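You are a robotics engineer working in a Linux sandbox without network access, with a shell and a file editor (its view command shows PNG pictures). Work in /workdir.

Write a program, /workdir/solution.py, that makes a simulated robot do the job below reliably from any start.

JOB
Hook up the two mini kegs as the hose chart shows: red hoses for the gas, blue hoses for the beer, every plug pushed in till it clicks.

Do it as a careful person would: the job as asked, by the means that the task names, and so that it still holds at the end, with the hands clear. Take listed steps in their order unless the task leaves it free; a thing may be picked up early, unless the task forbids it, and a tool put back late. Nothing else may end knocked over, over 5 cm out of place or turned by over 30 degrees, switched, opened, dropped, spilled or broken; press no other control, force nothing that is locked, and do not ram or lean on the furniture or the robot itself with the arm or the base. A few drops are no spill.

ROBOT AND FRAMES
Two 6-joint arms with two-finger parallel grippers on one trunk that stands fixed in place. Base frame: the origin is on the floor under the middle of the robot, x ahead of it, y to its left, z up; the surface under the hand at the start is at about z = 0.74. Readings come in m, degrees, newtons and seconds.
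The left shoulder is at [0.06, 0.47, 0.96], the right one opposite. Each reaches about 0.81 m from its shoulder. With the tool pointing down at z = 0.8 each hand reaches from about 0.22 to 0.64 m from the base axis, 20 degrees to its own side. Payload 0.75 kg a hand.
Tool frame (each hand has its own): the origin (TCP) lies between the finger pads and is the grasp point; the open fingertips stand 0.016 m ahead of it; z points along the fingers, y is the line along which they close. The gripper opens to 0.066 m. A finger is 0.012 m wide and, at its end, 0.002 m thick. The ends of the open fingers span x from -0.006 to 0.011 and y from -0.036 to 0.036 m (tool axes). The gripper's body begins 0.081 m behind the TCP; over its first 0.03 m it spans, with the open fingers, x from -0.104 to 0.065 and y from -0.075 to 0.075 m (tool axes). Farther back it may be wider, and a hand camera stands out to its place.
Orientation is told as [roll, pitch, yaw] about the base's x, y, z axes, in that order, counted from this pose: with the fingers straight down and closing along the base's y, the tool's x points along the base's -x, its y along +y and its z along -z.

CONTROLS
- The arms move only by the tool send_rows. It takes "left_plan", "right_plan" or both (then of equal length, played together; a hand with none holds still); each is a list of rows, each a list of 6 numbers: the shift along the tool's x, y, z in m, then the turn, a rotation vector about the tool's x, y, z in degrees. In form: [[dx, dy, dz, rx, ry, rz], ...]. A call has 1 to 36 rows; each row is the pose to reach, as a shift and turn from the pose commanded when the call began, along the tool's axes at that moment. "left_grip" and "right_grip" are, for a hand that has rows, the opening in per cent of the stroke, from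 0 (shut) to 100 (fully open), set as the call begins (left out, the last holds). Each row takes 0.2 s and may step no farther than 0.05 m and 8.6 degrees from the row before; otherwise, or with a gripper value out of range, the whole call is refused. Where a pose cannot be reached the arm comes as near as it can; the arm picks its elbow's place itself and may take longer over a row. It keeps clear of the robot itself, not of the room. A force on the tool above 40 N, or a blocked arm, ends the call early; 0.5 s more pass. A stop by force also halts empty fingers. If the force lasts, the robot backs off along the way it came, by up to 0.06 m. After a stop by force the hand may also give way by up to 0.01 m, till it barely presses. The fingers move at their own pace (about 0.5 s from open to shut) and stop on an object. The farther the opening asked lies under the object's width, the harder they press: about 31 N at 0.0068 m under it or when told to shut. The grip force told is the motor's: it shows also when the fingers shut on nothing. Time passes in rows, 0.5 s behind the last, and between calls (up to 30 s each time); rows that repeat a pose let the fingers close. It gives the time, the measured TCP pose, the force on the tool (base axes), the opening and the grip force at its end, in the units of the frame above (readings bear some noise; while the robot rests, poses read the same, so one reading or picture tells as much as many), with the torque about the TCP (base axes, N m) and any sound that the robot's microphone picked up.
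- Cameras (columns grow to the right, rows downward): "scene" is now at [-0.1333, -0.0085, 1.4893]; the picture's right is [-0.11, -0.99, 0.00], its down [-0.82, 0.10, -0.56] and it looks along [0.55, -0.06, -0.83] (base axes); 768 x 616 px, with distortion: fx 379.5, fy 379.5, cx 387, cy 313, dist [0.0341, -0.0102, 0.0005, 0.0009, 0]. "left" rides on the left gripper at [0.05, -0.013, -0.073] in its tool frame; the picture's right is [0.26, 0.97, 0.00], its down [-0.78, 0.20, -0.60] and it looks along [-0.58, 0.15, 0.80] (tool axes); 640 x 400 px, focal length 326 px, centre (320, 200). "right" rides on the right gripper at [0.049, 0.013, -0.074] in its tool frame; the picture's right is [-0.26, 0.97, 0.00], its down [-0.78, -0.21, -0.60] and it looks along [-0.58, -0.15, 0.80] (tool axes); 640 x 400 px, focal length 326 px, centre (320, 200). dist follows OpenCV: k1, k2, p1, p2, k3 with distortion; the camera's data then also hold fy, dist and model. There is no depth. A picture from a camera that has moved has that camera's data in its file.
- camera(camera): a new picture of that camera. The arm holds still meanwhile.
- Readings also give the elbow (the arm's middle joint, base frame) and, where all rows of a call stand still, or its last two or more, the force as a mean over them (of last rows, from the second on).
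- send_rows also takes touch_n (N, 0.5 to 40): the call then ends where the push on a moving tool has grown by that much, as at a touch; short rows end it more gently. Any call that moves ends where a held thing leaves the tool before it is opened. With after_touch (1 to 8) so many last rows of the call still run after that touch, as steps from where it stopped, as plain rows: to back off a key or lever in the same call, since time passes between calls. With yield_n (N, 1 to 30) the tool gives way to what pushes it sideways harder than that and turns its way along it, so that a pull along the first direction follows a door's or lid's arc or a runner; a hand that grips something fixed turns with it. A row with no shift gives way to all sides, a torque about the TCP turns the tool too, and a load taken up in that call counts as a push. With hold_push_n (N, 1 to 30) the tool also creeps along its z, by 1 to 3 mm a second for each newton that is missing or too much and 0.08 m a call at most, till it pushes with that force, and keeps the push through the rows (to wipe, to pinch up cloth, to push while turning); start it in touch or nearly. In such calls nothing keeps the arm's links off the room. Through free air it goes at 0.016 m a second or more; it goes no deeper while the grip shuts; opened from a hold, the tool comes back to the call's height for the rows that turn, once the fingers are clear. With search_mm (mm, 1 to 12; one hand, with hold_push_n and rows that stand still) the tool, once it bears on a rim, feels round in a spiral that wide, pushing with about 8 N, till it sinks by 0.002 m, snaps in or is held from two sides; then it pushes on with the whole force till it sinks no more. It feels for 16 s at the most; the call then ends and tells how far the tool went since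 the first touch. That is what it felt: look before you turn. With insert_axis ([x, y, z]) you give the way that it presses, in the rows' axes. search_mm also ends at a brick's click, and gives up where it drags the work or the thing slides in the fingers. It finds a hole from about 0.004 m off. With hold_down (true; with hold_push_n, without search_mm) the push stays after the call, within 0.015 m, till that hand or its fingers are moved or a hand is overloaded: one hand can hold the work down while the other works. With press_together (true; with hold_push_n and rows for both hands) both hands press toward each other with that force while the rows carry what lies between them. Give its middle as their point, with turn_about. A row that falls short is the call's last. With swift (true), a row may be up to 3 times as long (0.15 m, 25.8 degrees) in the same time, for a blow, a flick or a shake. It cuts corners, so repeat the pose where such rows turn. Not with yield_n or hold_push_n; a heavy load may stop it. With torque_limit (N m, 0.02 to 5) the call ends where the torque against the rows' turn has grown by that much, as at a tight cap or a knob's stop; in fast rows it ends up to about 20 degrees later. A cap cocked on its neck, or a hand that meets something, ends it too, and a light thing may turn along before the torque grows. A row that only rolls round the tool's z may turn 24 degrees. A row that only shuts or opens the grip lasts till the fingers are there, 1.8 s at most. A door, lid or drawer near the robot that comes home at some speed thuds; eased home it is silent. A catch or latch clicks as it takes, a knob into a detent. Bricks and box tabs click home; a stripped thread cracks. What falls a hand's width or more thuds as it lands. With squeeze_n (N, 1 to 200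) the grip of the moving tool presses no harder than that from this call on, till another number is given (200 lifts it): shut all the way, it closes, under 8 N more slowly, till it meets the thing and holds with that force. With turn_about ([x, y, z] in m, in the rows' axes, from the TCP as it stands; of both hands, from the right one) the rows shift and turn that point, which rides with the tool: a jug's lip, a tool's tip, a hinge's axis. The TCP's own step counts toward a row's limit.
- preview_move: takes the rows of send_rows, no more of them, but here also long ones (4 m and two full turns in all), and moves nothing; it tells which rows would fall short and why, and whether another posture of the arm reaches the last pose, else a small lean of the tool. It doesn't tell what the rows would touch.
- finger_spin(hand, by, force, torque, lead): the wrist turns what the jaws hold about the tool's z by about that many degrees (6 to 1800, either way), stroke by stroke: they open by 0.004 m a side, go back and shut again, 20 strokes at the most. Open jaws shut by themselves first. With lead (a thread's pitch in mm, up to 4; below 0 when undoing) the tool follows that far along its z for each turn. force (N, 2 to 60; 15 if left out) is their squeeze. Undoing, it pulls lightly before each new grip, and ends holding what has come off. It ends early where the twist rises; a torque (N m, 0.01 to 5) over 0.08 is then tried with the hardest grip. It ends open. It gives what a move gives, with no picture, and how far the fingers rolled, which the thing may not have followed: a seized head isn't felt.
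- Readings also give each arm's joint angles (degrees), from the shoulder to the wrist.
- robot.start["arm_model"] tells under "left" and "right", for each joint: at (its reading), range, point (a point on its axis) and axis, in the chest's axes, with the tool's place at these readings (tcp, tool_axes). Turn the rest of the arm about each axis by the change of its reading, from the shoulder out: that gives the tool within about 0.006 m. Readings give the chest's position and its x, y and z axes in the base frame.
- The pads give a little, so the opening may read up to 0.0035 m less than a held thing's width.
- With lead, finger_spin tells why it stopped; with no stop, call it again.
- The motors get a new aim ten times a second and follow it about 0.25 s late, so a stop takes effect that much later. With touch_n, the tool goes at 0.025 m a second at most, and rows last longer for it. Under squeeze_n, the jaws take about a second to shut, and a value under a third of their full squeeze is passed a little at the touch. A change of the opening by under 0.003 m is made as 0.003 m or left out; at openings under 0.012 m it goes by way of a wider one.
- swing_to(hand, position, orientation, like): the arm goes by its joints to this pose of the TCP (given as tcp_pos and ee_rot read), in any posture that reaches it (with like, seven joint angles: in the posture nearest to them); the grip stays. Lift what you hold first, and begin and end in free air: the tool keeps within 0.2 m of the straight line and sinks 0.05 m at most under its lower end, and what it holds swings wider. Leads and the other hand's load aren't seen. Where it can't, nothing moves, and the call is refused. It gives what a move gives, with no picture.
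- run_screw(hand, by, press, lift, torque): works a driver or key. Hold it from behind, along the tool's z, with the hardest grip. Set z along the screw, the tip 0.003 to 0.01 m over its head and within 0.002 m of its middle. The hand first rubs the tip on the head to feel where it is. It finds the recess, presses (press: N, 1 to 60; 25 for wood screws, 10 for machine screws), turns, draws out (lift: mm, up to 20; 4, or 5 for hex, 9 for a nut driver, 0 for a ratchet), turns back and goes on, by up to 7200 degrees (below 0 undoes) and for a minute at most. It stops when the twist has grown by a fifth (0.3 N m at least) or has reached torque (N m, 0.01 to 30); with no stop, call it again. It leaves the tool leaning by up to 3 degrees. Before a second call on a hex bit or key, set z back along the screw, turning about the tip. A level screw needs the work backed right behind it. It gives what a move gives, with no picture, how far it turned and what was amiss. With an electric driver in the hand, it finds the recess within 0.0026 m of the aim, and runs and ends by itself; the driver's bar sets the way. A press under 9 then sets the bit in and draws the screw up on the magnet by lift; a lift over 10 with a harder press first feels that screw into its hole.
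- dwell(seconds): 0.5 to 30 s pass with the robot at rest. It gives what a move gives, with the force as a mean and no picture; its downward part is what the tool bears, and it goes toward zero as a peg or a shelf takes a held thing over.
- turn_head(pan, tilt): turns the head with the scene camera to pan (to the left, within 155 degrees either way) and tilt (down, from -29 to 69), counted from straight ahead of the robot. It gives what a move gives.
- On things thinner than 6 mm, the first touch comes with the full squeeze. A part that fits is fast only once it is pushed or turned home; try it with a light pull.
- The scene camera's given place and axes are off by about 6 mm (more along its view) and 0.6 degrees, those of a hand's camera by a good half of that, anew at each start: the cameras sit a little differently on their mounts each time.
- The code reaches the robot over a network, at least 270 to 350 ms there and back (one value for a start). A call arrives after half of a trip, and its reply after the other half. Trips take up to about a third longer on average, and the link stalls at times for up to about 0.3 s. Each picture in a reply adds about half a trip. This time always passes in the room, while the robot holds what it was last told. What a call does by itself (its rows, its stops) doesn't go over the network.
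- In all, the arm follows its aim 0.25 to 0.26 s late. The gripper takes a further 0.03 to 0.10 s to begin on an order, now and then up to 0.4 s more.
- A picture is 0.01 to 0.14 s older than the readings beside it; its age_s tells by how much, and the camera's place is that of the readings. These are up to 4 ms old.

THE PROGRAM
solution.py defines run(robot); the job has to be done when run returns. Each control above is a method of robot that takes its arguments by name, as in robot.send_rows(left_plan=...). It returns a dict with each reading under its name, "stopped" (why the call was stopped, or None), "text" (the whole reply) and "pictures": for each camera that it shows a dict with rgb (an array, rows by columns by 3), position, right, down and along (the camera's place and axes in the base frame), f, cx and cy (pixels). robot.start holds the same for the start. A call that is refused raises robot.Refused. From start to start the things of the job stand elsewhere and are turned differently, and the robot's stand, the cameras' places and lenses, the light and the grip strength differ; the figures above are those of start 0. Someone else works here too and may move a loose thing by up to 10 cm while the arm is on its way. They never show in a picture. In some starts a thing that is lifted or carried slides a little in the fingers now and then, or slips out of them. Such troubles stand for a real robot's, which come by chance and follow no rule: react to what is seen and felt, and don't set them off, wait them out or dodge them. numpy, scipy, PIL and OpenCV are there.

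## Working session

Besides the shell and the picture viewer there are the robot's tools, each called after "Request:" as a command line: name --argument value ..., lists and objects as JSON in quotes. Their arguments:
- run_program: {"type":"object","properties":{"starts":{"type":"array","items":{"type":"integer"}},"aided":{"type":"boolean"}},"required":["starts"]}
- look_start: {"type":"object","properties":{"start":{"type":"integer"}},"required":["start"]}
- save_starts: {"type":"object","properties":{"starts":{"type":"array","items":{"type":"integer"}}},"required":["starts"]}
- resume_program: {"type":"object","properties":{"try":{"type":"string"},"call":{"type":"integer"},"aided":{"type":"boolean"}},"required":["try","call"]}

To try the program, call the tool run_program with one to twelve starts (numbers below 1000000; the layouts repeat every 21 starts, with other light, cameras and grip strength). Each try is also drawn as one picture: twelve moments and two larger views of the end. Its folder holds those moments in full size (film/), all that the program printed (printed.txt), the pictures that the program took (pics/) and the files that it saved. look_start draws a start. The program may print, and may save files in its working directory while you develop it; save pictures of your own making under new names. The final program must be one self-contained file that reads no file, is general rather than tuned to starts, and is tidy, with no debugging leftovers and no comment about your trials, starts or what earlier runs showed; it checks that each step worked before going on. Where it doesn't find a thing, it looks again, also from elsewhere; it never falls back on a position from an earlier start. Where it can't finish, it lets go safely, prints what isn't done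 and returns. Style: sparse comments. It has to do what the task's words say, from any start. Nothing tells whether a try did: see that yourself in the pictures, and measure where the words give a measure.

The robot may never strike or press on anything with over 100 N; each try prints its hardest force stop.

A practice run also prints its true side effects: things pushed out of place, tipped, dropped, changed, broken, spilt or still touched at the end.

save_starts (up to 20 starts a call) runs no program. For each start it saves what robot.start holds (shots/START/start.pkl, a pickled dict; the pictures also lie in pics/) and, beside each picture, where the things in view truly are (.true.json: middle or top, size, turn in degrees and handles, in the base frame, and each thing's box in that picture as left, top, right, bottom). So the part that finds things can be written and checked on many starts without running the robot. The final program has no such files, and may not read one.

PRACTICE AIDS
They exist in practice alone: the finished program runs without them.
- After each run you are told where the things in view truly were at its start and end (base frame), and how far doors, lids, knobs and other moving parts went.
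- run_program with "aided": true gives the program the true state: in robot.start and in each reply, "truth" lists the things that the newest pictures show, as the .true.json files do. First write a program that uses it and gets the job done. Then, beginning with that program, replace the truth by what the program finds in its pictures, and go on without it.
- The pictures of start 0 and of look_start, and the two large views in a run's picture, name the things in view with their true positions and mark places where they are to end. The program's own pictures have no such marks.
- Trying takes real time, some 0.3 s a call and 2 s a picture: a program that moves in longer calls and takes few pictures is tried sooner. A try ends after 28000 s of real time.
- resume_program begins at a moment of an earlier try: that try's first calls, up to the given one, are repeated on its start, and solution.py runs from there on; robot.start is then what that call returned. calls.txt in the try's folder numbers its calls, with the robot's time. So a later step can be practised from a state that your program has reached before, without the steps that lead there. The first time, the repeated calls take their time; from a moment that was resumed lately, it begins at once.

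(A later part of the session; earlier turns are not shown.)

```bash
cd /workdir/dev; cat p_job.py
```

```text
# ---------------------------------------------------------------- the job

PARK = np.array([0.25, 0.45, 1.1])
HEAD_POSES = ((0, 48), (-14, 56), (14, 56), (0, 40))
AIM_OFFSETS = 0.001 * np.array([(-0.7, 0), (0.7, 0), (-2.2, 0), (-0.7, 1.6), (-0.7, -1.6)])


class Job:
    def __init__(self, robot):
        self.robot, self.state = robot, robot.start
        self.arms = [Arm(self, 'left'), Arm(self, 'right')]
        self.clicks = 0
        self.sockets, self.mounts, self.filled = {}, {}, set()
        self.arm = self.held = self.colour = self.expected = self.rest = None
        self.tried, self.before = [], []
        self.shift = np.zeros(3)

    def call(self, name, **arguments):
        try:
            reply = getattr(self.robot, name)(**arguments)
        except self.robot.Refused as refusal:
            raise Trouble(f'{name} was refused: {refusal}') from None
        self.clicks += any(word in str(reply.get('heard')) for word in ('snap', 'click'))
        self.state = {**self.state, **reply}
        if reply.get('heard'): self.log('heard', name, reply['heard'])  #D
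        return reply

    def log(self, *what):  #D
        print('%3d %4d' % (self.robot.n, self.state['clock']), *[np.round(w, 3) if isinstance(w, (float, np.floating)) else w for w in what])  #D
  #D
    def true_plug(self, p):  #D
        return [(t['centre'], t['tilt']) for t in self.truth or [] if 'plug' in t['name'] and norm(np.array(t['centre']) - p) < 0.04]  #D
  #D
    def spy(self, camera='scene', colour=None):  #D
        reply = self.robot.spy(camera)  #D
        if reply: self.log('  spy', camera, [(t['centre'], t['tilt']) for t in reply.get('truth') or [] if t['name'] == self.colour + ' plug' and t['centre'][2] > 0.751])  #D
  #D
    def look(self, camera):
        reply = self.call('camera', camera=camera)
        self.truth = reply.get('truth')  #D
        return View(reply['pictures'][camera], self.mounts.get(camera, np.zeros(3)))

    def room(self, arm, hose=None):
        hoses = [hose_beads(seated(self.sockets[a]), seated(self.sockets[b]))
                 for _, a, b in HOSES if a in self.filled and b in self.filled]
        if hose is not None:
            hoses.append(hose_beads(*[Part(end.centre - self.shift, end.axis) for end in hose]))
        return Room(arm, equipment_beads(self.sockets, self.filled), hoses, self.shift)

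    def anchored(self, anchor, plug):
        return None if anchor is None else (seated(self.sockets[anchor] + self.shift), plug)

    # Moving about

    def travel(self, arm, pose, hose=None, grip=None):
        room, cost = self.room(arm, hose), np.inf
        if self.held is not None:
            cost, path = room.route(carry_path(arm.pose, self.held, pose))
        if not np.isfinite(cost):
            if self.held is not None: self.log('carry by joints')  #D
            cost, path = room.route(arm.sweep(*pose))
        self.log('travel', arm.side, pose[0], 'cost', cost, 'gap', min(room.gap(room.hard, *x) for x in path))  #D
        arm.trace(path, grip)

    def park(self, arm):
        pose = PARK * [1, arm.left, 1], TOOL_DOWN
        if self.sockets and norm(arm.pose[0] - pose[0]) > 0.05:
            self.travel(arm, pose)
        if not arm.aim_known or norm(arm.pose[0] - pose[0]) > 0.05:
            arm.swing(*pose)

    def back_away(self, arm, opening):
        self.held = None
        arm.relax()
        arm.grip(opening)
        p, R = arm.pose
        ways = [-0.07 * R[:, 2] + 0.02 * UP, -0.05 * R[:, 2], 0.05 * UP, 0.02 * UP]
        arm.nudge(p + next((way for way in ways if np.isfinite(arm.strain(p + way, R))), 0), R, 0.012)
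        self.arm = None

    # Finding things

    def calibrate(self, arm):
        """Finds where the hand's camera truly sits, from two pictures of the open fingers that agree."""
        fits = []
        for aside in (0.33, 0.45, 0.25, 0.39):
            arm.swing(PARK * [1, aside / PARK[1] * arm.left, 1], TOOL_DOWN)
            if arm.reading('grip_width') < 0.06:
                arm.grip(100)
            view = self.look(arm.side)
            fits.append(fit_mount(view, *arm.pose, arm.reading('grip_width')))
            self.log('mount', arm.side, fits[-1][0] * 1000, fits[-1][1])  #D
            if any(norm(fits[-1][0] - mount) < 0.0015 for mount, _ in fits[:-1]):
                break
        self.mounts[arm.side] = max(fits, key=lambda fit: fit[1])[0]
        arm.eye = arm.eye + view.R @ self.mounts[arm.side] @ arm.pose[1]

    def survey(self):
        for pan, tilt in HEAD_POSES:
            self.call('turn_head', pan=pan, tilt=tilt)
            sockets, scores = find_sockets(self.look('scene'))
            self.log('survey', np.round(scores, 2), *[v[:2] for v in sockets.values()])  #D
            if (np.array(scores) > [0.2, 0.15, 0.08, 0.4, 0.4]).all():
                self.sockets = sockets
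                return
        raise Trouble('the sockets were not found')

    def overviews(self):
        """Pictures of the bench from one head pose after another. The kegs stand loose, so they are followed."""
        for i, (pan, tilt) in enumerate(HEAD_POSES):
            if norm(np.subtract(self.state['head pan, tilt'], (pan, tilt))) > 2:
                self.call('turn_head', pan=pan, tilt=tilt)
            view = self.look('scene')
            kegs = find_kegs(view, self.sockets['splitter IN'], self.sockets['tap PALE'])
            for (gas, beer, score), names in zip(kegs, (SOCKETS[4:6], SOCKETS[6:8])):
                moved = max(norm(gas - self.sockets[names[0]]), norm(beer - self.sockets[names[1]]))
                if i == 0 and score > 0.45 and moved > 0.012 + 0.012 * len(self.filled & set(names)):
                    self.log('KEG MOVED', names, moved, gas, beer)  #D
                    self.sockets.update(zip(names, (gas, beer)))
            yield view

    def bench_plugs(self, view):
        return find_bench_plugs(view, self.colour, self.sockets['splitter IN'][0] + 0.03)

    def free_end(self, view, plugs, anchor):
        """Which of the plugs is the loose one of the hose that sits in the anchor socket."""
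        start = self.sockets[anchor] + 0.02 * UP
        plugs = [plug for plug in plugs if norm(plug.centre - start) < HOSE_LENGTH + 0.05]
        if not plugs:
            return None
        doubts = np.minimum(gaps_from(view, self.colour, start, [plug.centre for plug in plugs]) / 0.025, 4)
        for i, plug in enumerate(plugs):
            doubts[i] += 14 * max(0, 0.95 - plug.score) + 0.7 * self.tries_at(plug)
            doubts[i] += min(norm(plug.centre - self.expected.centre) / 0.06, 2.5) if self.expected else 0
            doubts[i] += 3 * any(norm(plug.centre - old.centre) < 0.008 for old in self.before)
        self.log('free end', [(p.centre[:2].round(3).tolist(), round(p.score, 1), round(float(d), 1)) for p, d in zip(plugs, doubts)], self.expected and self.expected.centre)  #D
        return plugs[doubts.argmin()] if doubts.min() < 7 else None

    def tries_at(self, plug):
        return sum(norm(plug.centre - place) < 0.02 for place in self.tried)

    def sight_plug(self, arm, guess, radius, sd_axis, others=()):
        """The plug near the guess, unless it is rather one of the others."""
        def miss(fit, plug):
            return norm(fit.centre - plug.centre) + angle(fit.axis, plug.axis) / 4000

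        fits = [fit for fit in find_plugs(self.look(arm.side), self.colour, *guess[:2], radius, sd_axis)
                if fit.score > 0.5 and norm(fit.centre - guess.centre) < 1.5 * radius + 0.005
                and all(miss(fit, guess) < miss(fit, other) for other in others)]
        self.log('  sight', [(f.centre.round(3).tolist(), f.axis.round(2).tolist(), round(f.score, 2)) for f in fits], self.true_plug(guess.centre))  #D
        return max(fits, default=None, key=lambda fit: fit.score - 0.1 * miss(fit, guess) / radius)

    def check_hold(self, arm):
        """Looks how the plug sits in the fingers, and returns the picture."""
        view, (p, R) = self.look(arm.side), arm.pose
        if not 0.011 < arm.reading('grip_width') < 0.0205:
            raise Trouble('the fingers do not hold a plug')
        fit = fit_held(view, self.colour, p + R @ self.held.centre, R @ self.held.axis, R[:, 1])
        if fit.score > 0.5:
            self.held = Part((fit.centre - p) @ R, fit.axis @ R, fit.score)
        self.log('  held', (self.held.centre * 1000).round(1), 'pitch %.1f side %.1f' % (held_pitch(self.held), np.degrees(self.held.axis[1])), fit.score, arm.reading('grip_width'), self.true_plug(p))  #D
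        return view

    def need_good_hold(self):
        if not (25 < held_pitch(self.held) < 56 and 0.012 < jutting(self.held) < 0.028):
            raise Trouble('the plug sits badly in the fingers')

    def sight_socket(self, arm, name, azimuth, far_end):
        """The socket's ring, told from its neighbours by the pattern that they make together."""
        colour = {socket: colour for colour, *ends in HOSES for socket in ends}
        others = [place - self.sockets[name] for other, place in self.sockets.items()
                  if other != name and other not in self.filled and colour[other] == self.colour]
        guess = self.sockets[name]
        towards = (far_end - guess)[1] * arm.left > 0
        sightings = []
        for view in (0, 1, 3, 2) if towards else (1, 0, 2, 3):
            pose = lookout(guess, azimuth, arm, view)
            if self.room(arm).cost(*pose) > 8:
                continue
            self.travel(arm, pose)
            rings = [ring for ring in find_rings(self.check_hold(arm), self.colour, guess, UP, 0.1)
                     if ring.score > 0.4 and abs(ring.centre[2] - guess[2]) < 0.035]
            for ring in rings:
                mates = sum(any(norm(mate.centre - ring.centre - step) < 0.014 for mate in rings) for step in others)
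                sightings.append((2 * ring.score + 0.8 * mates - (norm(ring.centre - guess) / 0.04) ** 2, ring))
            self.log('  rings', [((r.centre - guess).round(3).tolist(), round(r.score, 2), round(m, 2)) for m, r in sightings])  #D
            merit, ring = max(sightings, key=first, default=(-1, None))
            if merit > 0.4 and ring.score > 0.8:
                break
        merit, ring = max(sightings, key=first, default=(-1, None))
        if merit < 0.3:
            raise Trouble(f'{name} was not seen')
        self.shift = ring.centre - guess
        return ring

    def sight_ring(self, arm, ring, radius):
        rings = [fit for fit in find_rings(self.check_hold(arm), self.colour, *ring[:2], radius)
                 if fit.score > 0.45 and norm(fit.centre - ring.centre) < radius + 0.006]
        self.need_good_hold()
        self.log('  ring', [(r.centre, r.axis.round(3), round(r.score, 2)) for r in rings][:1])  #D
        return max(rings, key=lambda fit: fit.score, default=None)

    def approach(self, arm, ring, azimuth):
        """Brings the plug near the socket, where the ring's place and lean can be seen well."""
        room = self.room(arm)
        view = hold_at(max(held_pitch(self.held), 39))._replace(centre=self.held.centre)
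        poses = [peeking(arm, view, ring, azimuth, 0.024, -0.005, side * 0.017 * arm.left) for side in (1, -1)]
        for cost, pose in sorted(((np.round(room.cost(*pose)), pose) for pose in poses), key=first):
            if cost < 15:
                arm.nudge(*pose)
                seen = self.sight_ring(arm, ring, 0.022)
                if seen is not None and seen.score > 0.6:
                    return seen
        return None

    # Handling a plug

    def pick(self, arm, plug, anchor, plugs):
        """Closes in on one of the plugs look by look, grasps it and lifts it."""
        def grasp(near=None):
            cost, p, R = self.room(arm, self.anchored(anchor, plug)).grasp(plug, near=near)
            if p is not None: self.log('  grasp', arm.side, 'cost', cost, 'pitch', np.degrees(np.arcsin(plug.axis @ R[:, 2])), 'y_z', R[2, 1])  #D
            if cost > 30:
                raise Trouble('there is no room to grasp a plug')
            return p, R

        def found(seen):
            if seen is None:
                raise Trouble('a plug is not where it was')
            return seen

        self.tried.append(plug.centre)
        others = [other for other in plugs if other.score > 0.85 and norm(other.centre - plug.centre) > 0.012]
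        pose, self.arm = grasp(), arm
        self.travel(arm, backed(*pose, 0.1), self.anchored(anchor, plug), grip=100)
        seen = found(self.sight_plug(arm, plug, 0.04, 15 if anchor is None else 25, others))
        plug, self.shift = seen, np.clip(seen.centre - plug.centre, -0.02, 0.02) * [0.7, 0.7, 0]
        pose = grasp()
        if norm(rotvec(pose[1] @ arm.pose[1].T)) > 0.4:
            self.travel(arm, backed(*pose, 0.1), self.anchored(anchor, plug))
            plug = found(self.sight_plug(arm, plug, 0.025, 20))
            pose = grasp(pose[1])
        for distance, opening in ((0.05, 70), (0.022, 52)):
            arm.nudge(*backed(*pose, distance), grip=opening)
            plug = found(self.sight_plug(arm, plug, 0.015, 15) or self.sight_plug(arm, plug, 0.025, 25))
            pose = grasp(pose[1])
        for distance in (0.008, 0, 0, 0):
            arm.nudge(*backed(*pose, distance), 0.008, grip=42)
            plug = self.sight_plug(arm, plug, 0.012, 10) or plug
            pose = grasp(pose[1])
            if distance == 0 and norm(pose[0] - arm.pose[0]) < 0.003:
                break
        p, R = arm.pose
        arm.grip(0)
        self.log('  shut', arm.reading('grip_width') * 1000, (p - pose[0]) @ R * 1000)  #D
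        if not 0.0135 < arm.reading('grip_width') < 0.0195:
            raise Trouble('the fingers did not close on the plug alone')
        self.held = Part(GRASP_POINT, plug.axis @ R)
        arm.nudge(p + 0.06 * UP, R, 0.012)
        self.check_hold(arm)
        self.need_good_hold()

    def plant(self, arm, spot, side):
        """Lifts the hose till its far plug dangles, and lets that plug touch down on the spot."""
        poses = []
        for azimuth in np.radians([0, -15, 15, -30, 30]):
            R = rot(level(side * np.pi / 2 + np.pi / 2) * np.radians(45)) @ upright(self.held, azimuth)
            pose = holding(self.held, np.array([spot[0], spot[1] - 0.18 * side, BENCH + 0.385]), R)
            poses.append((arm.strain(*pose) + azimuth ** 2, pose))
        cost, (p, R) = min(poses, key=first)
        self.log('plant', cost, spot)  #D
        if np.isfinite(cost):
            self.travel(arm, (p, R))
            arm.send([arm.aim] * 5)
            self.spy()  #D
            arm.nudge(p - 0.09 * UP, R)
            self.spy()  #D

    def put_down(self, arm, plug):
        arm.relax()
        arm.nudge(arm.pose[0] + 0.03 * UP, arm.pose[1], 0.006)
        cost, p, R = self.room(arm).grasp(plug, held_pitch(self.held))
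        self.log('put down', cost, plug.centre)  #D
        if not np.isfinite(cost):
            raise Trouble('there is no room to put the plug down')
        R = turn_onto(R @ self.held.axis, plug.axis) @ R
        p = plug.centre - R @ self.held.centre
        self.travel(arm, (p + 0.07 * UP, R))
        arm.nudge(p + 0.008 * UP, R, 0.01)
        self.expected = plug
        self.back_away(arm, 60)

    def depth(self, arm, ring):
        p, R = arm.pose
        return (ring.centre - p - R @ tip_of(self.held)) @ ring.axis

    def enter(self, arm, ring, azimuth):
        """Works the tip into the socket as far as the catch, and gives the ring as last seen; None if it fails."""
        def over(height, offset=(0, 0)):
            forward = unit(np.cross(level(azimuth + np.pi / 2), ring.axis))
            tip = ring.centre + height * ring.axis + offset[0] * forward + offset[1] * np.cross(ring.axis, forward)
            return holding(self.held, tip, upright(self.held, azimuth, ring.axis))

        clicks = self.clicks
        arm.nudge(*peeking(arm, self.held, ring, azimuth, 0.011, 0.005), 0.01)
        ring = self.sight_ring(arm, ring, 0.007) or ring
        for offset in AIM_OFFSETS:
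            arm.nudge(*over(0.006, offset), 0.005)
            ring = self.sight_ring(arm, ring, 0.005) or ring
            for height in (0.004, 0.001, -0.002):
                if height < 0: pre = (arm.pose[0] - over(0)[0]) @ rot(UP * azimuth) * 1000  #D
                arm.nudge(*over(height, offset))
            if self.depth(arm, ring) < -0.005:
                self.log('  BLOCKED', self.depth(arm, ring) * 1000)  #D
                break
            arm.press(-ring.axis, 10, 3)
            self.log('  try', offset * 1000, 'pre', pre.round(1), 'end', ((arm.pose[0] - over(0)[0]) @ rot(UP * azimuth) * 1000).round(1), arm.reading('wrist_force'))  #D
            if 0.0028 < self.depth(arm, ring) < 0.006:
                arm.press(-ring.axis, 13, 2)
            arm.relax()
            self.check_hold(arm)
            self.log('  depth', self.depth(arm, ring) * 1000)  #D
            if self.depth(arm, ring) > 0.0045 or self.clicks > clicks:
                return ring
            arm.nudge(arm.pose[0] + (0.009 + self.depth(arm, ring)) * ring.axis, arm.pose[1], 0.003)
        arm.nudge(arm.pose[0] + 0.03 * ring.axis, arm.pose[1], 0.006)
        return None

    def straighten(self, arm, ring, azimuth, held):
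        """Stands the plug upright about the part of its stem that is in the socket."""
        p, R = arm.pose
        deep = self.depth(arm, ring) / 2
        tip = p + R @ (tip_of(self.held) - deep * self.held.axis) - deep * ring.axis
        self.log('  lean', (np.degrees(-R @ self.held.axis - ring.axis) @ rot(UP * azimuth)).round(1), 'hole', ((tip - ring.centre) @ rot(UP * azimuth) * 1000).round(1))  #D
        arm.nudge(*holding(held, tip, upright(held, azimuth, ring.axis)))

    def push_home(self, arm, ring, azimuth):
        """Presses the plug in till it clicks, and takes it anew whenever it sits low or askew in the fingers."""
        clicks = self.clicks
        for force, sway in ((16, 0), (18, 2.5), (20, 4), (24, 2), (24, 4), (28, 3)):
            if jutting(self.held) < 0.017 or abs(held_pitch(self.held) - PITCH) > 10:
                self.log('  regrip')  #D
                higher = hold_at(PITCH)._replace(centre=GRASP_POINT + 0.002 * hold_at(PITCH).axis)
                arm.grip(40)
                self.straighten(arm, ring, azimuth, higher)
                arm.grip(0)
                self.held = higher
                self.check_hold(arm)
            self.straighten(arm, ring, azimuth, self.held)
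            p0 = arm.pose[0]  #D
            arm.press(-ring.axis, force, 3, sway)
            self.log('  push', force, ((arm.pose[0] - p0) @ rot(UP * azimuth) * 1000).round(1), arm.reading('wrist_force'))  #D
            if self.clicks > clicks:
                return
            arm.relax()
            self.check_hold(arm)
        raise Trouble('the plug does not click')

    def plug_in(self, arm, name, far_end):
        socket, clicks = self.sockets[name], self.clicks
        dislike = fouling(far_end - socket)
        for _ in range(3):
            self.shift = np.zeros(3)
            costs = self.room(arm).insertion(socket, self.held) + dislike
            ring = self.sight_socket(arm, name, AZIMUTHS[costs.argmin()], far_end)
            self.spy()  #D
            self.need_good_hold()
            costs = self.room(arm).insertion(ring.centre, self.held) + dislike
            azimuth = AZIMUTHS[costs.argmin()]
            self.log('insert', name, arm.side, 'cost', costs.min(), 'az', np.degrees(azimuth))  #D
            if costs.min() > 25:
                raise Trouble(f'there is no room for the hand at {name}')
            ring = self.approach(arm, ring, azimuth)
            ring = ring and self.enter(arm, ring, azimuth)
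            if ring:
                break
            self.log('NOT ENTERED')  #D
            dislike += 3 * np.exp(-((AZIMUTHS - azimuth) / 0.2) ** 2)
        else:
            raise Trouble(f'the plug does not go into {name}')
        self.spy()  #D
        if self.clicks == clicks:
            self.push_home(arm, ring, azimuth)
        self.filled.add(name)
        self.log('SEATED', name)  #D
        self.back_away(arm, 45)
        self.spy()  #D

    # Choosing what to do

    def spots(self, view, socket, partner):
        """Places where the loose end of a hose in this socket could wait, as (cost, plug), best first."""
        place = self.sockets[socket]
        free = ndimage.distance_transform_edt(cv2.blur(np.maximum(*view.colour.values()), (3, 3)) < 0.3)
        plugs = self.bench_plugs(view)
        rooms = [self.room(arm) for arm in self.arms]
        costs = [min(room.insertion(self.sockets[partner], hold_at(PITCH - 3)) + fouling(place - self.sockets[partner]))
                 for room in rooms]
        rear, reach = (0.6, 0.26) if place[2] > 0.86 else (0.35, 0.3)
        options = []
        for turn, radius in itertools.product((-68, -58, -48, -38, -26, 26, 38, 48, 58, 68), (reach, reach - 0.035)):
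            way = -level(np.radians(turn))
            plug = Part(place * [1, 1, 0] + radius * way + (BENCH + 0.016) * UP, way * np.cos(rear) - UP * np.sin(rear))
            if not self.sockets['tap STOUT'][1] < plug.centre[1] < self.sockets['regulator OUT'][1] + 0.1:
                continue
            cost = min((cost + room.grasp(plug)[0] for room, cost in zip(rooms, costs) if cost < 20), default=np.inf)
            cost += ((abs(turn) - 50) / 20) ** 2 + 10 * (reach - radius) + max(0, (0.34 - plug.centre[0]) / 0.04) ** 2
            cost += 2 * (way[1] * (self.sockets[partner] - place)[1] < 0 and 'OUT' not in socket + partner)
            cost += max(0, 1 - sample(free, view.project(plug.centre[None]))[0] * view.depth(plug.centre) / view.f / 0.03)
            cost += sum(3 * max(0, 1 - norm(other.centre - plug.centre) / 0.07) for other in plugs if other.score > 0.8)
            options.append((cost, plug))
        return sorted(options, key=first)

    def crowding(self, view, plug):
        """How much hose lies where the fingers would come down beside a plug."""
        side = unit(np.cross(UP, plug.axis))
        places = np.array([plug.centre + s * plug.axis + t * side for s in (-0.008, 0, 0.008)
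                           for t in (-0.024, -0.019, 0.019, 0.024)])
        return sample(np.maximum(*view.colour.values()), view.project(places)).mean()

    def first_end(self, ends):
        """Takes any loose hose and plugs it into one of the two sockets."""
        for view in self.overviews():
            plugs = [Part(centre, unit(axis * [1, 1, 0]), score) for centre, axis, score in self.bench_plugs(view)]
            cost, arm, plug, name, spot = min(self.openings(view, plugs, ends), key=first, default=[np.inf] * 5)
            if np.isfinite(cost):
                break
        else:
            raise Trouble(f'no loose {self.colour} hose was found within reach')
        self.log('FIRST', name, arm.side, 'cost', cost, plug.centre, plug.axis, 'crowd', self.crowding(view, plug), 'spot', spot.centre)  #D
        self.expected, self.before = spot, plugs
        self.rest = Part(np.array([self.sockets[name][0] - 0.22, plug.centre[1], BENCH + 0.009]),
                         np.array([0, np.copysign(1, plug.axis[1]), 0]))
        self.pick(arm, plug, None, plugs)
        self.plant(arm, spot.centre, np.sign(spot.axis[1]))
        self.plug_in(arm, name, spot.centre)

    def openings(self, view, plugs, ends):
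        """The ways to begin with a hose, as (cost, arm, plug, socket, spot for its other end)."""
        for name, partner in (ends, ends[::-1]):
            spots = self.spots(view, name, partner)
            for arm in self.arms:
                room = self.room(arm)
                reach = room.insertion(self.sockets[name], hold_at(PITCH - 3)) + 2 * ('tap' in partner)
                for plug in plugs if np.isfinite(reach.min()) else []:
                    cost = room.grasp(plug)[0] + 12 * self.crowding(view, plug)
                    cost += 30 * max(0, 0.95 - plug.score) + 3 * self.tries_at(plug)
                    for wait, spot in spots:
                        turning = min(reach + fouling(spot.axis)) + 5 * (plug.axis[1] * spot.axis[1] > 0)
                        yield cost + wait + turning, arm, plug, name, spot

    def second_end(self, anchor, name):
        """Plugs in the other end, or moves it first to where an arm that reaches the socket can take it."""
        for view in self.overviews():
            plugs = self.bench_plugs(view)
            plug = self.free_end(view, plugs, anchor)
            if plug is not None:
                break
        plug, self.expected = plug or self.expected, None
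        if plug is None:
            raise Trouble('the loose end of a hose was not found')
        rear = 0.6 if self.sockets[anchor][2] > 0.86 else 0.35
        way = unit(unit(plug.axis * [1, 1, 0]) + unit((plug.centre - self.sockets[anchor]) * [1, 1, 0]))
        plug = Part(plug.centre, way * np.cos(rear) - UP * np.sin(rear))
        options = []
        for arm in self.arms:
            room = self.room(arm, self.anchored(anchor, plug))
            reach = self.room(arm).insertion(self.sockets[name], hold_at(PITCH - 3)).min()
            options.append((room.grasp(plug)[0] + min(reach, 15), reach < 15, arm))
        cost, reaches, arm = min(options, key=first)
        self.log('SECOND', name, arm.side, 'cost', cost, reaches, plug.centre)  #D
        self.rest = self.spots(view, anchor, name)[0][1]
        self.pick(arm, plug, anchor, plugs)
        if reaches:
            self.plug_in(arm, name, self.sockets[anchor])

    def clear_hands(self):
        """Lays down what a hand still holds, and parks both arms."""
        for attempt in range(3):
            try:
                if self.held is not None and self.arm.reading('grip_width') > 0.004 and attempt < 2:
                    self.put_down(self.arm, self.rest)
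                elif self.arm is not None:
                    self.back_away(self.arm, 60)
            except Trouble as trouble:
                print('Trying again:', trouble)
                self.log('TROUBLE in recovery', trouble)  #D
        for arm in self.arms:
            self.park(arm)
        self.shift = np.zeros(3)

    def connect(self, colour, *ends):
        self.colour, self.tried = colour, []
        for _ in range(14):
            todo = [name for name in ends if name not in self.filled]
            try:
                self.clear_hands()
                if not todo:
                    return
                if len(todo) == 2:
                    self.first_end(ends)
                else:
                    self.second_end(ends[ends[0] == todo[0]], todo[0])
            except Trouble as trouble:
                print('Trying again:', trouble)
                self.log('TROUBLE', trouble)  #D
                self.troubles = getattr(self, 'troubles', 0) + 1  #D
                self.spy()  #D
                if self.troubles >= STOP: raise RuntimeError  #D
        self.clear_hands()
        if not self.filled.issuperset(ends):
            raise Trouble(f'the hose from {ends[0]} to {ends[1]} could not be connected')


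def run(robot):
    job = Job(robot)
    try:
        for arm in job.arms:
            job.calibrate(arm)
            job.park(arm)
        job.survey()
        for hose in HOSES:
            job.connect(*hose)
    except Trouble as trouble:
        print('Giving up:', trouble)
    job.look('scene')  #D
    missing = [name for name in SOCKETS if name not in job.filled]
    print('Not plugged in: ' + ', '.join(missing) if missing else 'All five hoses are plugged in.')
```

```bash
cd /workdir/dev; cat p_arm.py p_room.py
```

```text
# ---------------------------------------------------------------- arms

JOINTS = [0, 1, 3, 4, 5, 6]
STIFFNESS = np.array([160.0, 220.0, 370.0, 35.0, 105.0, 12.0])


def between(a, b, step, degrees):
    """Even steps from one pose to another."""
    shift, turn = b[0] - a[0], rotvec(b[1] @ a[1].T)
    n = int(max(norm(shift) / step, np.degrees(norm(turn)) / degrees)) + 1
    return [(a[0] + shift * t, rot(turn * t) @ a[1]) for t in np.arange(1, n + 1) / n]


class Arm:
    """Kinematics and motion of one arm. It keeps track of the pose that was last commanded."""

    def __init__(self, job, side):
        self.job, self.side = job, side
        start = job.robot.start
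        model = start['arm_model'][side]
        at = np.radians(model['at'])[JOINTS]
        self.range = np.radians(model['range'])[JOINTS]
        points = np.array(model['point'])[JOINTS] + start['chest position']
        axes = unit(model['axis'])[JOINTS]
        tcp = np.array(model['tcp']) + start['chest position']
        self.shoulder = points[1]
        upper, fore = points[2] - points[1], points[4] - points[2]
        self.lengths = norm(upper), norm(fore), norm(tcp - points[4])
        out = unit((points[4] - points[1]) * [1, 1, 0])
        side_axis = np.cross(UP, out)
        self.signs = np.sign([axes[0] @ UP, axes[1] @ side_axis, axes[2] @ side_axis, axes[3] @ fore,
                              axes[4] @ side_axis, axes[5] @ (tcp - points[4])])
        self.zero = np.zeros(6)
        self.zero = at - self.joints_for(tcp, Rotation.from_matrix(np.transpose(model['tool_axes'])).as_matrix())
        self.aim, self.aim_known = self.pose, False
        self.left = 1 if side == 'left' else -1
        self.eye = (start['pictures'][side]['position'] - self.pose[0]) @ self.pose[1]

    def chain(self, q):
        """Joint places, joint axes and the tool's pose."""
        a = (q - self.zero) * self.signs
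        X, Y = np.eye(3)[:2]
        base = rot(UP * a[0])
        upper = base @ rot(Y * a[1])
        fore = upper @ rot(Y * a[2])
        roll = fore @ rot(X * a[3])
        hand = roll @ rot(Y * a[4]) @ rot(X * a[5])
        elbow = self.shoulder + upper[:, 0] * self.lengths[0]
        wrist = elbow + fore[:, 0] * self.lengths[1]
        places = np.array([self.shoulder, self.shoulder, elbow, wrist, wrist, wrist])
        axes = np.array([UP, base[:, 1], base[:, 1], fore[:, 0], roll[:, 1], hand[:, 0]]) * self.signs[:, None]
        return places, axes, wrist + hand[:, 0] * self.lengths[2], hand[:, ::-1] * [-1, 1, 1]

    def pose_for(self, q):
        return self.chain(q)[2:]

    def joints_for(self, p, R):
        """The elbow-up, wrist-down solution, or None out of reach."""
        l1, l2, l3 = self.lengths
        w = p - R[:, 2] * l3 - self.shoulder
        d = norm(w)
        if not 0.1 < d < l1 + l2:
            return None
        yaw = np.arctan2(w[1], w[0])
        lift = -np.arctan2(w[2], np.hypot(w[0], w[1])) - np.arccos((l1 * l1 + d * d - l2 * l2) / (2 * l1 * d))
        bend = np.pi - np.arccos((l1 * l1 + l2 * l2 - d * d) / (2 * l1 * l2))
        M = (rot(UP * yaw) @ rot([0, lift + bend, 0])).T @ (R * [-1, 1, 1])[:, ::-1]
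        wrist = np.arctan2(M[1, 0], -M[2, 0]), np.arccos(np.clip(M[0, 0], -1, 1)), np.arctan2(M[0, 1], M[0, 2])
        return np.r_[yaw, lift, bend, wrist] * self.signs + self.zero

    def jacobian(self, q):
        places, axes, p, _ = self.chain(q)
        return np.cross(axes, p - places).T

    def reading(self, name):
        return self.job.state[f'{self.side}_{name}']

    @property
    def pose(self):
        turn = Rotation.from_euler('xyz', self.reading('ee_rot'), degrees=True).as_matrix()
        return np.array(self.reading('tcp_pos'), float), turn @ TOOL_DOWN

    @property
    def q(self):
        q = self.joints_for(*self.pose)
        return np.radians(self.reading('joint angles'))[JOINTS] if q is None else q

    def slack(self, q):
        """Middle and half width of the band in which a joint's aim can move while friction holds the joint."""
        reach = norm((self.pose_for(q)[0] - self.shoulder)[:2])
        middle = np.array([0, -2.6 * reach, -0.35, 0, 0, 0]) * self.signs
        return np.radians(middle), np.radians([0.17, 0.25 + 1.5 * reach, 0.42, 0.22, 0.3, 0.22])

    def strain(self, p, R):
        """How awkward a pose is: 0 well within reach, infinite out of it."""
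        q = self.joints_for(p, R)
        if q is None:
            return np.inf
        spare = np.degrees(np.r_[np.minimum(q - self.range[:, 0], self.range[:, 1] - q), (q - self.zero)[[2, 4]]])
        least, ample = np.array([[2, 1.5, 2, 2, 2, 2, 16, 9], [10, 5, 5, 10, 10, 12, 50, 30]])
        return np.inf if (spare < least).any() else 3 * np.sum(np.clip((ample - spare) / (ample - least), 0, 1) ** 2)

    def swing(self, p, R):
        orientation = Rotation.from_matrix(R @ TOOL_DOWN).as_euler('xyz', degrees=True)
        reply = self.job.call('swing_to', hand=self.side, position=list(p), orientation=list(orientation))
        self.aim, self.aim_known = (np.array(p, float), R), not reply['stopped']

    def send(self, aims, grip=None):
        aims = [pose for a, b in zip([self.aim] + aims, aims) for pose in between(a, b, 0.048, 8.3)]
        for i in range(0, len(aims), 36):
            p0, R0 = self.aim
            order = {f'{self.side}_plan': [[*R0.T @ (p - p0), *np.degrees(rotvec(R0.T @ R))] for p, R in aims[i:i + 36]]}
            if grip is not None:
                order[f'{self.side}_grip'] = grip
            reply = self.job.call('send_rows', **order)
            self.aim = aims[i:i + 36][-1]
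            stop = reply['stopped'] or next((reply[key] for key in reply if 'out of reach' in key), None)
            if stop:
                self.aim, self.aim_known = self.pose_for(self.q + self.slack(self.q)[0]), False
                raise Trouble(f'the {self.side} arm was stopped: {stop}')

    def grip(self, opening):
        self.send([self.aim] * 3, opening)

    def solve(self, p, R):
        q = self.joints_for(p, R)
        if q is None:
            raise Trouble(f"a place is out of the {self.side} arm's reach")
        return q

    def trace(self, poses, grip=None):
        """Moves through the poses, leading each joint's aim past the friction that holds the joint back."""
        q, aims = self.q, []
        lead = self.solve(*self.aim) - q
        for pose in poses:
            goal = self.solve(*pose)
            middle, half = self.slack(goal)
            share = np.clip(np.abs(goal - q) / np.radians(0.06), 0, 1)
            lead = lead + share * (middle + half * np.sign(goal - q) - lead)
            aims.append(self.pose_for(goal + lead))
            q = goal
        self.send(aims + aims[-1:] * 2, grip)

    def nudge(self, p, R, step=0.02, grip=None):
        self.trace(between(self.pose, (p, R), step, 4), grip)

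    def sweep(self, p, R):
        """The poses on a straight line of the joints from here to there."""
        a, b = self.q, self.solve(p, R)
        n = int(max(norm(p - self.pose[0]) / 0.025, np.degrees(np.abs(b - a).max()) / 5)) + 1
        return [self.pose_for(a + (b - a) * t) for t in np.arange(1, n + 1) / n]

    def press(self, down, force, turns, sway=0):
        """Pushes along a direction while a small sideways force and a lean circle round, so that nothing wedges."""
        q, (p, R) = self.q, self.pose
        middle, half = self.slack(q)
        sink = self.solve(p + 0.002 * down, R) - q
        friction = middle + 0.5 * half * np.clip(sink / np.radians(0.1), -1, 1)
        phi = np.arange(8 * turns + 1)[:, None] * np.pi / 4
        a, b = across(down)
        ways = np.clip(np.minimum(1.5 * phi / phi[-1], phi[::-1]), 0, 1) * (np.cos(phi) * a + np.sin(phi) * b)
        aims = []
        for way in ways:
            lean = rot(np.cross(way, down) * np.radians(sway))
            goal = self.solve(p + 0.022 * down - lean @ (0.02 * down), lean @ R)
            aims.append(self.pose_for(goal + friction + (force * down + 3.5 * way) @ self.jacobian(q) / STIFFNESS))
        self.send(aims)

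    def relax(self):
        rest = self.pose_for(self.q + self.slack(self.q)[0])
        self.send(between(self.aim, rest, 0.01, 4) + [rest] * 2)


# ---------------------------------------------------------------- planning

# The hand as boxes in tool axes (x from, x to, y from, y to, z from, z to): fingers, rail, camera, mount, wrist.
HAND = 0.001 * np.array([(-9, 15, -19, 19, -12, 13), (-17, 23, -28, 28, -35, -12), (-28, 30, -45, 45, -81, -35),
                         (-23, 23, -75, 75, -105, -81), (23, 66, -27, 1, -100, -62), (-96, -23, -21, 21, -135, -90),
                         (-105, -96, -21, 21, -125, -110), (-40, 40, -42, 42, -245, -105)]).reshape(-1, 3, 2)
HAND_CORNERS = np.array([corner for box in HAND[2:] for corner in itertools.product(*box)])
FINGER_ENDS = np.array([[x, y, 0.016] for x in (-0.002, 0.008) for y in (-0.017, 0.017)])
GRASP_POINT = np.array([0.002, 0, 0.009])
PITCH = 43
AZIMUTHS = np.radians(np.arange(-104, 105, 4))


def beads(radius, *points):
    """Balls (x, y, z, radius) along a line of points."""
    rows = [np.linspace(a, b, int(norm(b - a) / radius) + 2) for a, b in zip(points, points[1:])]
    return np.pad(np.vstack(rows), ((0, 0), (0, 1)), constant_values=radius)


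def hose_beads(a, b):
    """Balls along the likely course of a hose between two plugs."""
    t = np.linspace(0, 1, 30)[:, None]
    start, end = a.centre - 0.02 * a.axis, b.centre - 0.02 * b.axis
    curves = [(1 - t) ** 2 * (1 + 2 * t) * start + t ** 2 * (3 - 2 * t) * end
              - 3 * h * t * (1 - t) * ((1 - t) * a.axis + t * b.axis) for h in np.arange(0.04, 0.3, 0.02)]
    curve = min(curves, key=lambda c: abs(norm(np.diff(c, axis=0)).sum() - HOSE_LENGTH))
    return np.pad(curve, ((0, 0), (0, 1)), constant_values=0.004)


def seated(socket):
    return Part(socket + 0.0145 * UP, -UP)


def equipment_beads(sockets, filled):
    outlet, inlet, _, last, *kegs, pale, stout = [sockets[name] for name in SOCKETS]
    rows = [beads(0.018, outlet + [0, -0.005, -0.018], outlet + [0, 0.05, -0.018], outlet + [-0.02, 0.05, -0.018]),
            beads(0.02, outlet + [0, 0.04, -0.03], outlet + [0, 0.04, -0.15])]
    rows += [beads(0.019, inlet + [0, 0.012, -z], last + [0, -0.012, -z]) for z in (0.018, 0.055)]
    for gas, beer in (kegs[:2], kegs[2:]):
        middle = (gas + beer) / 2
        rows += [beads(0.017, gas - 0.015 * UP, beer - 0.015 * UP), beads(0.066, middle - 0.078 * UP, middle - 0.18 * UP)]
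    rows += [beads(0.02, pale + [x, 0.02, -z], stout + [x, -0.02, -z])
             for x, z in ((0, 0.019), (-0.022, 0.019), (-0.022, 0.06), (-0.022, 0.11))]
    for tap in (pale, stout):
        rows += [beads(0.019, tap + [-0.0725, 0, 0.02], tap + [-0.0725, 0, -0.03]),
                 beads(0.013, tap + [-0.045, 0, -0.045], tap + [-0.075, 0, -0.045], tap + [-0.09, 0, -0.08])]
    rows += [beads(0.01, sockets[name] + 0.008 * UP, sockets[name] + 0.03 * UP) for name in filled]
    return np.vstack(rows)


class Room:
    """What one arm has to keep clear of: the equipment, the robot's own front, and if it can the hoses."""

    def __init__(self, arm, hard, hoses, shift):
        self.arm = arm
        own = [beads(0.03, np.array([0.143, -0.56, z]), np.array([0.143, 0.56, z])) for z in (0.79, 0.842)]
        self.hard, self.hoses = np.vstack([hard + [*shift, 0], *own]), [hose + [*shift, 0] for hose in hoses]
        self.boxes = HAND.copy()
        self.boxes[:, 1] = np.sort(HAND[:, 1] * arm.left)

    def gap(self, balls, p, R, first_box=0):
        local, boxes = ((balls[:, :3] - p) @ R)[:, None], self.boxes[first_box:]
        out = np.maximum(boxes[..., 0] - local, local - boxes[..., 1])
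        return (norm(np.maximum(out, 0)) + np.minimum(out.max(-1), 0) - balls[:, 3:]).min()

    def cost(self, p, R, margin=0.03, first_box=0):
        cost = self.arm.strain(p, R)
        if np.isfinite(cost):
            cost += 12 * max(0, 1 - self.gap(self.hard, p, R, first_box) / margin) ** 2
            cost += sum(0.6 * max(0, 1 - self.gap(hose, p, R, 2) / 0.015) ** 2 for hose in self.hoses)
        return cost

    def grasp(self, plug, pitch=PITCH, near=None):
        """The best grasp of a plug as (cost, p, R). The pitch is the plug's wanted angle from the tool's x to its z."""
        centre, axis = plug[:2]
        rear = max(0, -axis[2])
        floor = centre[2] - max(0.009 + 0.01 * rear, 0.003 + TIP * rear)
        top = across(axis)[1] * -1
        best = np.inf, None, None
        for roll, tilt in itertools.product(np.arange(-180, 180, 12), pitch + np.array([0, -4, 4, -8, -20, -35])):
            over = rot(axis * np.radians(roll)) @ top
            z = axis * np.sin(np.radians(tilt)) - over * np.cos(np.radians(tilt))
            y = np.cross(axis, over)
            R = np.column_stack([np.cross(y, z), y, z])
            p = centre - R @ GRASP_POINT
            lift = max(0, floor - 0.0005 - p[2] - (FINGER_ENDS @ R[2]).min())
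            if lift > 0.004 * max(over[2], 0) or p[2] + (HAND_CORNERS @ R[2]).min() < floor + 0.002:
                continue
            p = p + over * lift / max(over[2], 0.1)
            cost = (lift / 0.002) ** 2 + min(((tilt - pitch) / 5) ** 2, 12) + 0.8 * (1 - over[2]) + 3 * R[2, 1] ** 2
            if near is not None:
                cost += norm(rotvec(R @ near.T)) ** 2 / 0.1
            if cost < best[0]:
                cost += self.cost(p, R) + 0.3 * self.cost(*backed(p, R, 0.1), 0.04)
                best = min(best, (cost, p, R), key=first)
        return best

    def insertion(self, socket, held):
        """The cost of plugging in with the hand facing along each of the azimuths."""
        costs = 0.5 * (AZIMUTHS - bearing(socket - self.arm.shoulder)) ** 2
        for i, azimuth in enumerate(AZIMUTHS):
            R = upright(held, azimuth)
            costs[i] += self.cost(*holding(held, socket - 0.009 * UP, R), 0.022, 1)
            if np.isfinite(costs[i]):
                costs[i] += 0.3 * self.cost(*holding(held, socket + 0.045 * UP, R))
                costs[i] += 0.3 * self.cost(*lookout(socket, azimuth, self.arm, 1))
        return (costs + ndimage.maximum_filter1d(np.where(np.isfinite(costs), costs, 0), 5)) / 2

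    def route(self, poses):
        """The poses, bent upward or towards the robot where they come too close to something."""
        bump = np.sqrt(np.abs(np.sin(np.pi * np.arange(1, len(poses) + 1) / len(poses))))
        options = []
        for back, up in itertools.product((0, 0.05, 0.1), (0, 0.05, 0.1, 0.16)):
            path = [(p + k * np.array([-back, 0, up]), R) for (p, R), k in zip(poses, bump)]
            options.append((np.mean([self.cost(*pose, 0.05) for pose in path]) + 2 * (back + up), path))
            if options[0][0] < 0.1:
                break
        return min(options, key=first)


def fouling(way):
    """The cost, for each azimuth, of the hand's body pushing aside a hose that arches this way."""
    return np.maximum(0, (np.degrees(np.sign(way[1]) * (bearing(way) - AZIMUTHS)) - 115) / 20) ** 2


def backed(p, R, distance):
    return p + R @ [0.2 * distance, 0, -distance], R


def facing(azimuth, dip):
    """The tool pointing that way and that far below level, with its camera underneath."""
    z = level(azimuth) * np.cos(dip) - UP * np.sin(dip)
    y = level(azimuth + np.pi / 2)
    return np.column_stack([np.cross(y, z), y, z])


def upright(held, azimuth, up=UP):
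    R = facing(azimuth, np.radians(held_pitch(held)))
    return turn_onto(R @ held.axis, -up) @ R


def held_pitch(held):
    return np.degrees(np.arctan2(held.axis[2], held.axis[0]))


def hold_at(pitch):
    return Part(GRASP_POINT, np.array([np.cos(np.radians(pitch)), 0, np.sin(np.radians(pitch))]))


def tip_of(plug):
    return plug.centre + TIP * plug.axis


def jutting(held):
    return (tip_of(held) - FINGER_ENDS[2] * [1, 0, 1]) @ held.axis


def holding(held, tip, R):
    return tip - R @ tip_of(held), R


def lookout(socket, azimuth, arm, view):
    """A pose whose camera sees the socket past the fingers and the held plug."""
    slope, aside, distance = ((-0.27, -0.18, 0.22), (-0.24, 0.42, 0.22), (-0.24, 0.45, 0.28), (-0.27, -0.24, 0.28))[view]
    R = facing(azimuth, np.radians(43))
    return socket - R @ ([0.05, -0.013 * arm.left, -0.073] + distance * unit([slope, aside * arm.left, 1])), R


def peeking(arm, held, ring, azimuth, height, beyond, aside=0.0):
    """A pose with the plug upright and this high over the ring, whose camera sees the ring just past the tip."""
    mark = tip_of(held) + beyond * held.axis + [0, aside, 0]
    ray, R = mark - arm.eye, upright(held, azimuth, ring.axis)
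    return ring.centre - R @ (mark + ray * (height - beyond) / (ray @ held.axis)), R


def carry_path(start, held, end):
    """Poses between two, such that the hose stays on its side of the hand instead of swinging over it."""
    def described(p, R):
        hose = -R @ held.axis
        azimuth = bearing((turn_onto(hose, UP) @ R)[:, 2])
        return np.r_[p + R @ tip_of(held), azimuth, wrapped(bearing(hose) - azimuth), np.radians(angle(hose, UP))]

    a, b = described(*start), described(*end)
    if b[5] < 0.35:
        b[4] = a[4]
    n = int(max(norm(b[:3] - a[:3]) / 0.02, np.abs(b[3:] - a[3:]).max() / 0.07)) + 1
    steps = [(x[:3], rot(level(x[3] + x[4] + np.pi / 2) * x[5]) @ upright(held, x[3])) for x in np.linspace(a, b, n + 1)[1:]]
    rest = rotvec(end[1] @ steps[-1][1].T)
    return [holding(held, tip, rot(rest * (i + 1) / n) @ R) for i, (tip, R) in enumerate(steps)]
```

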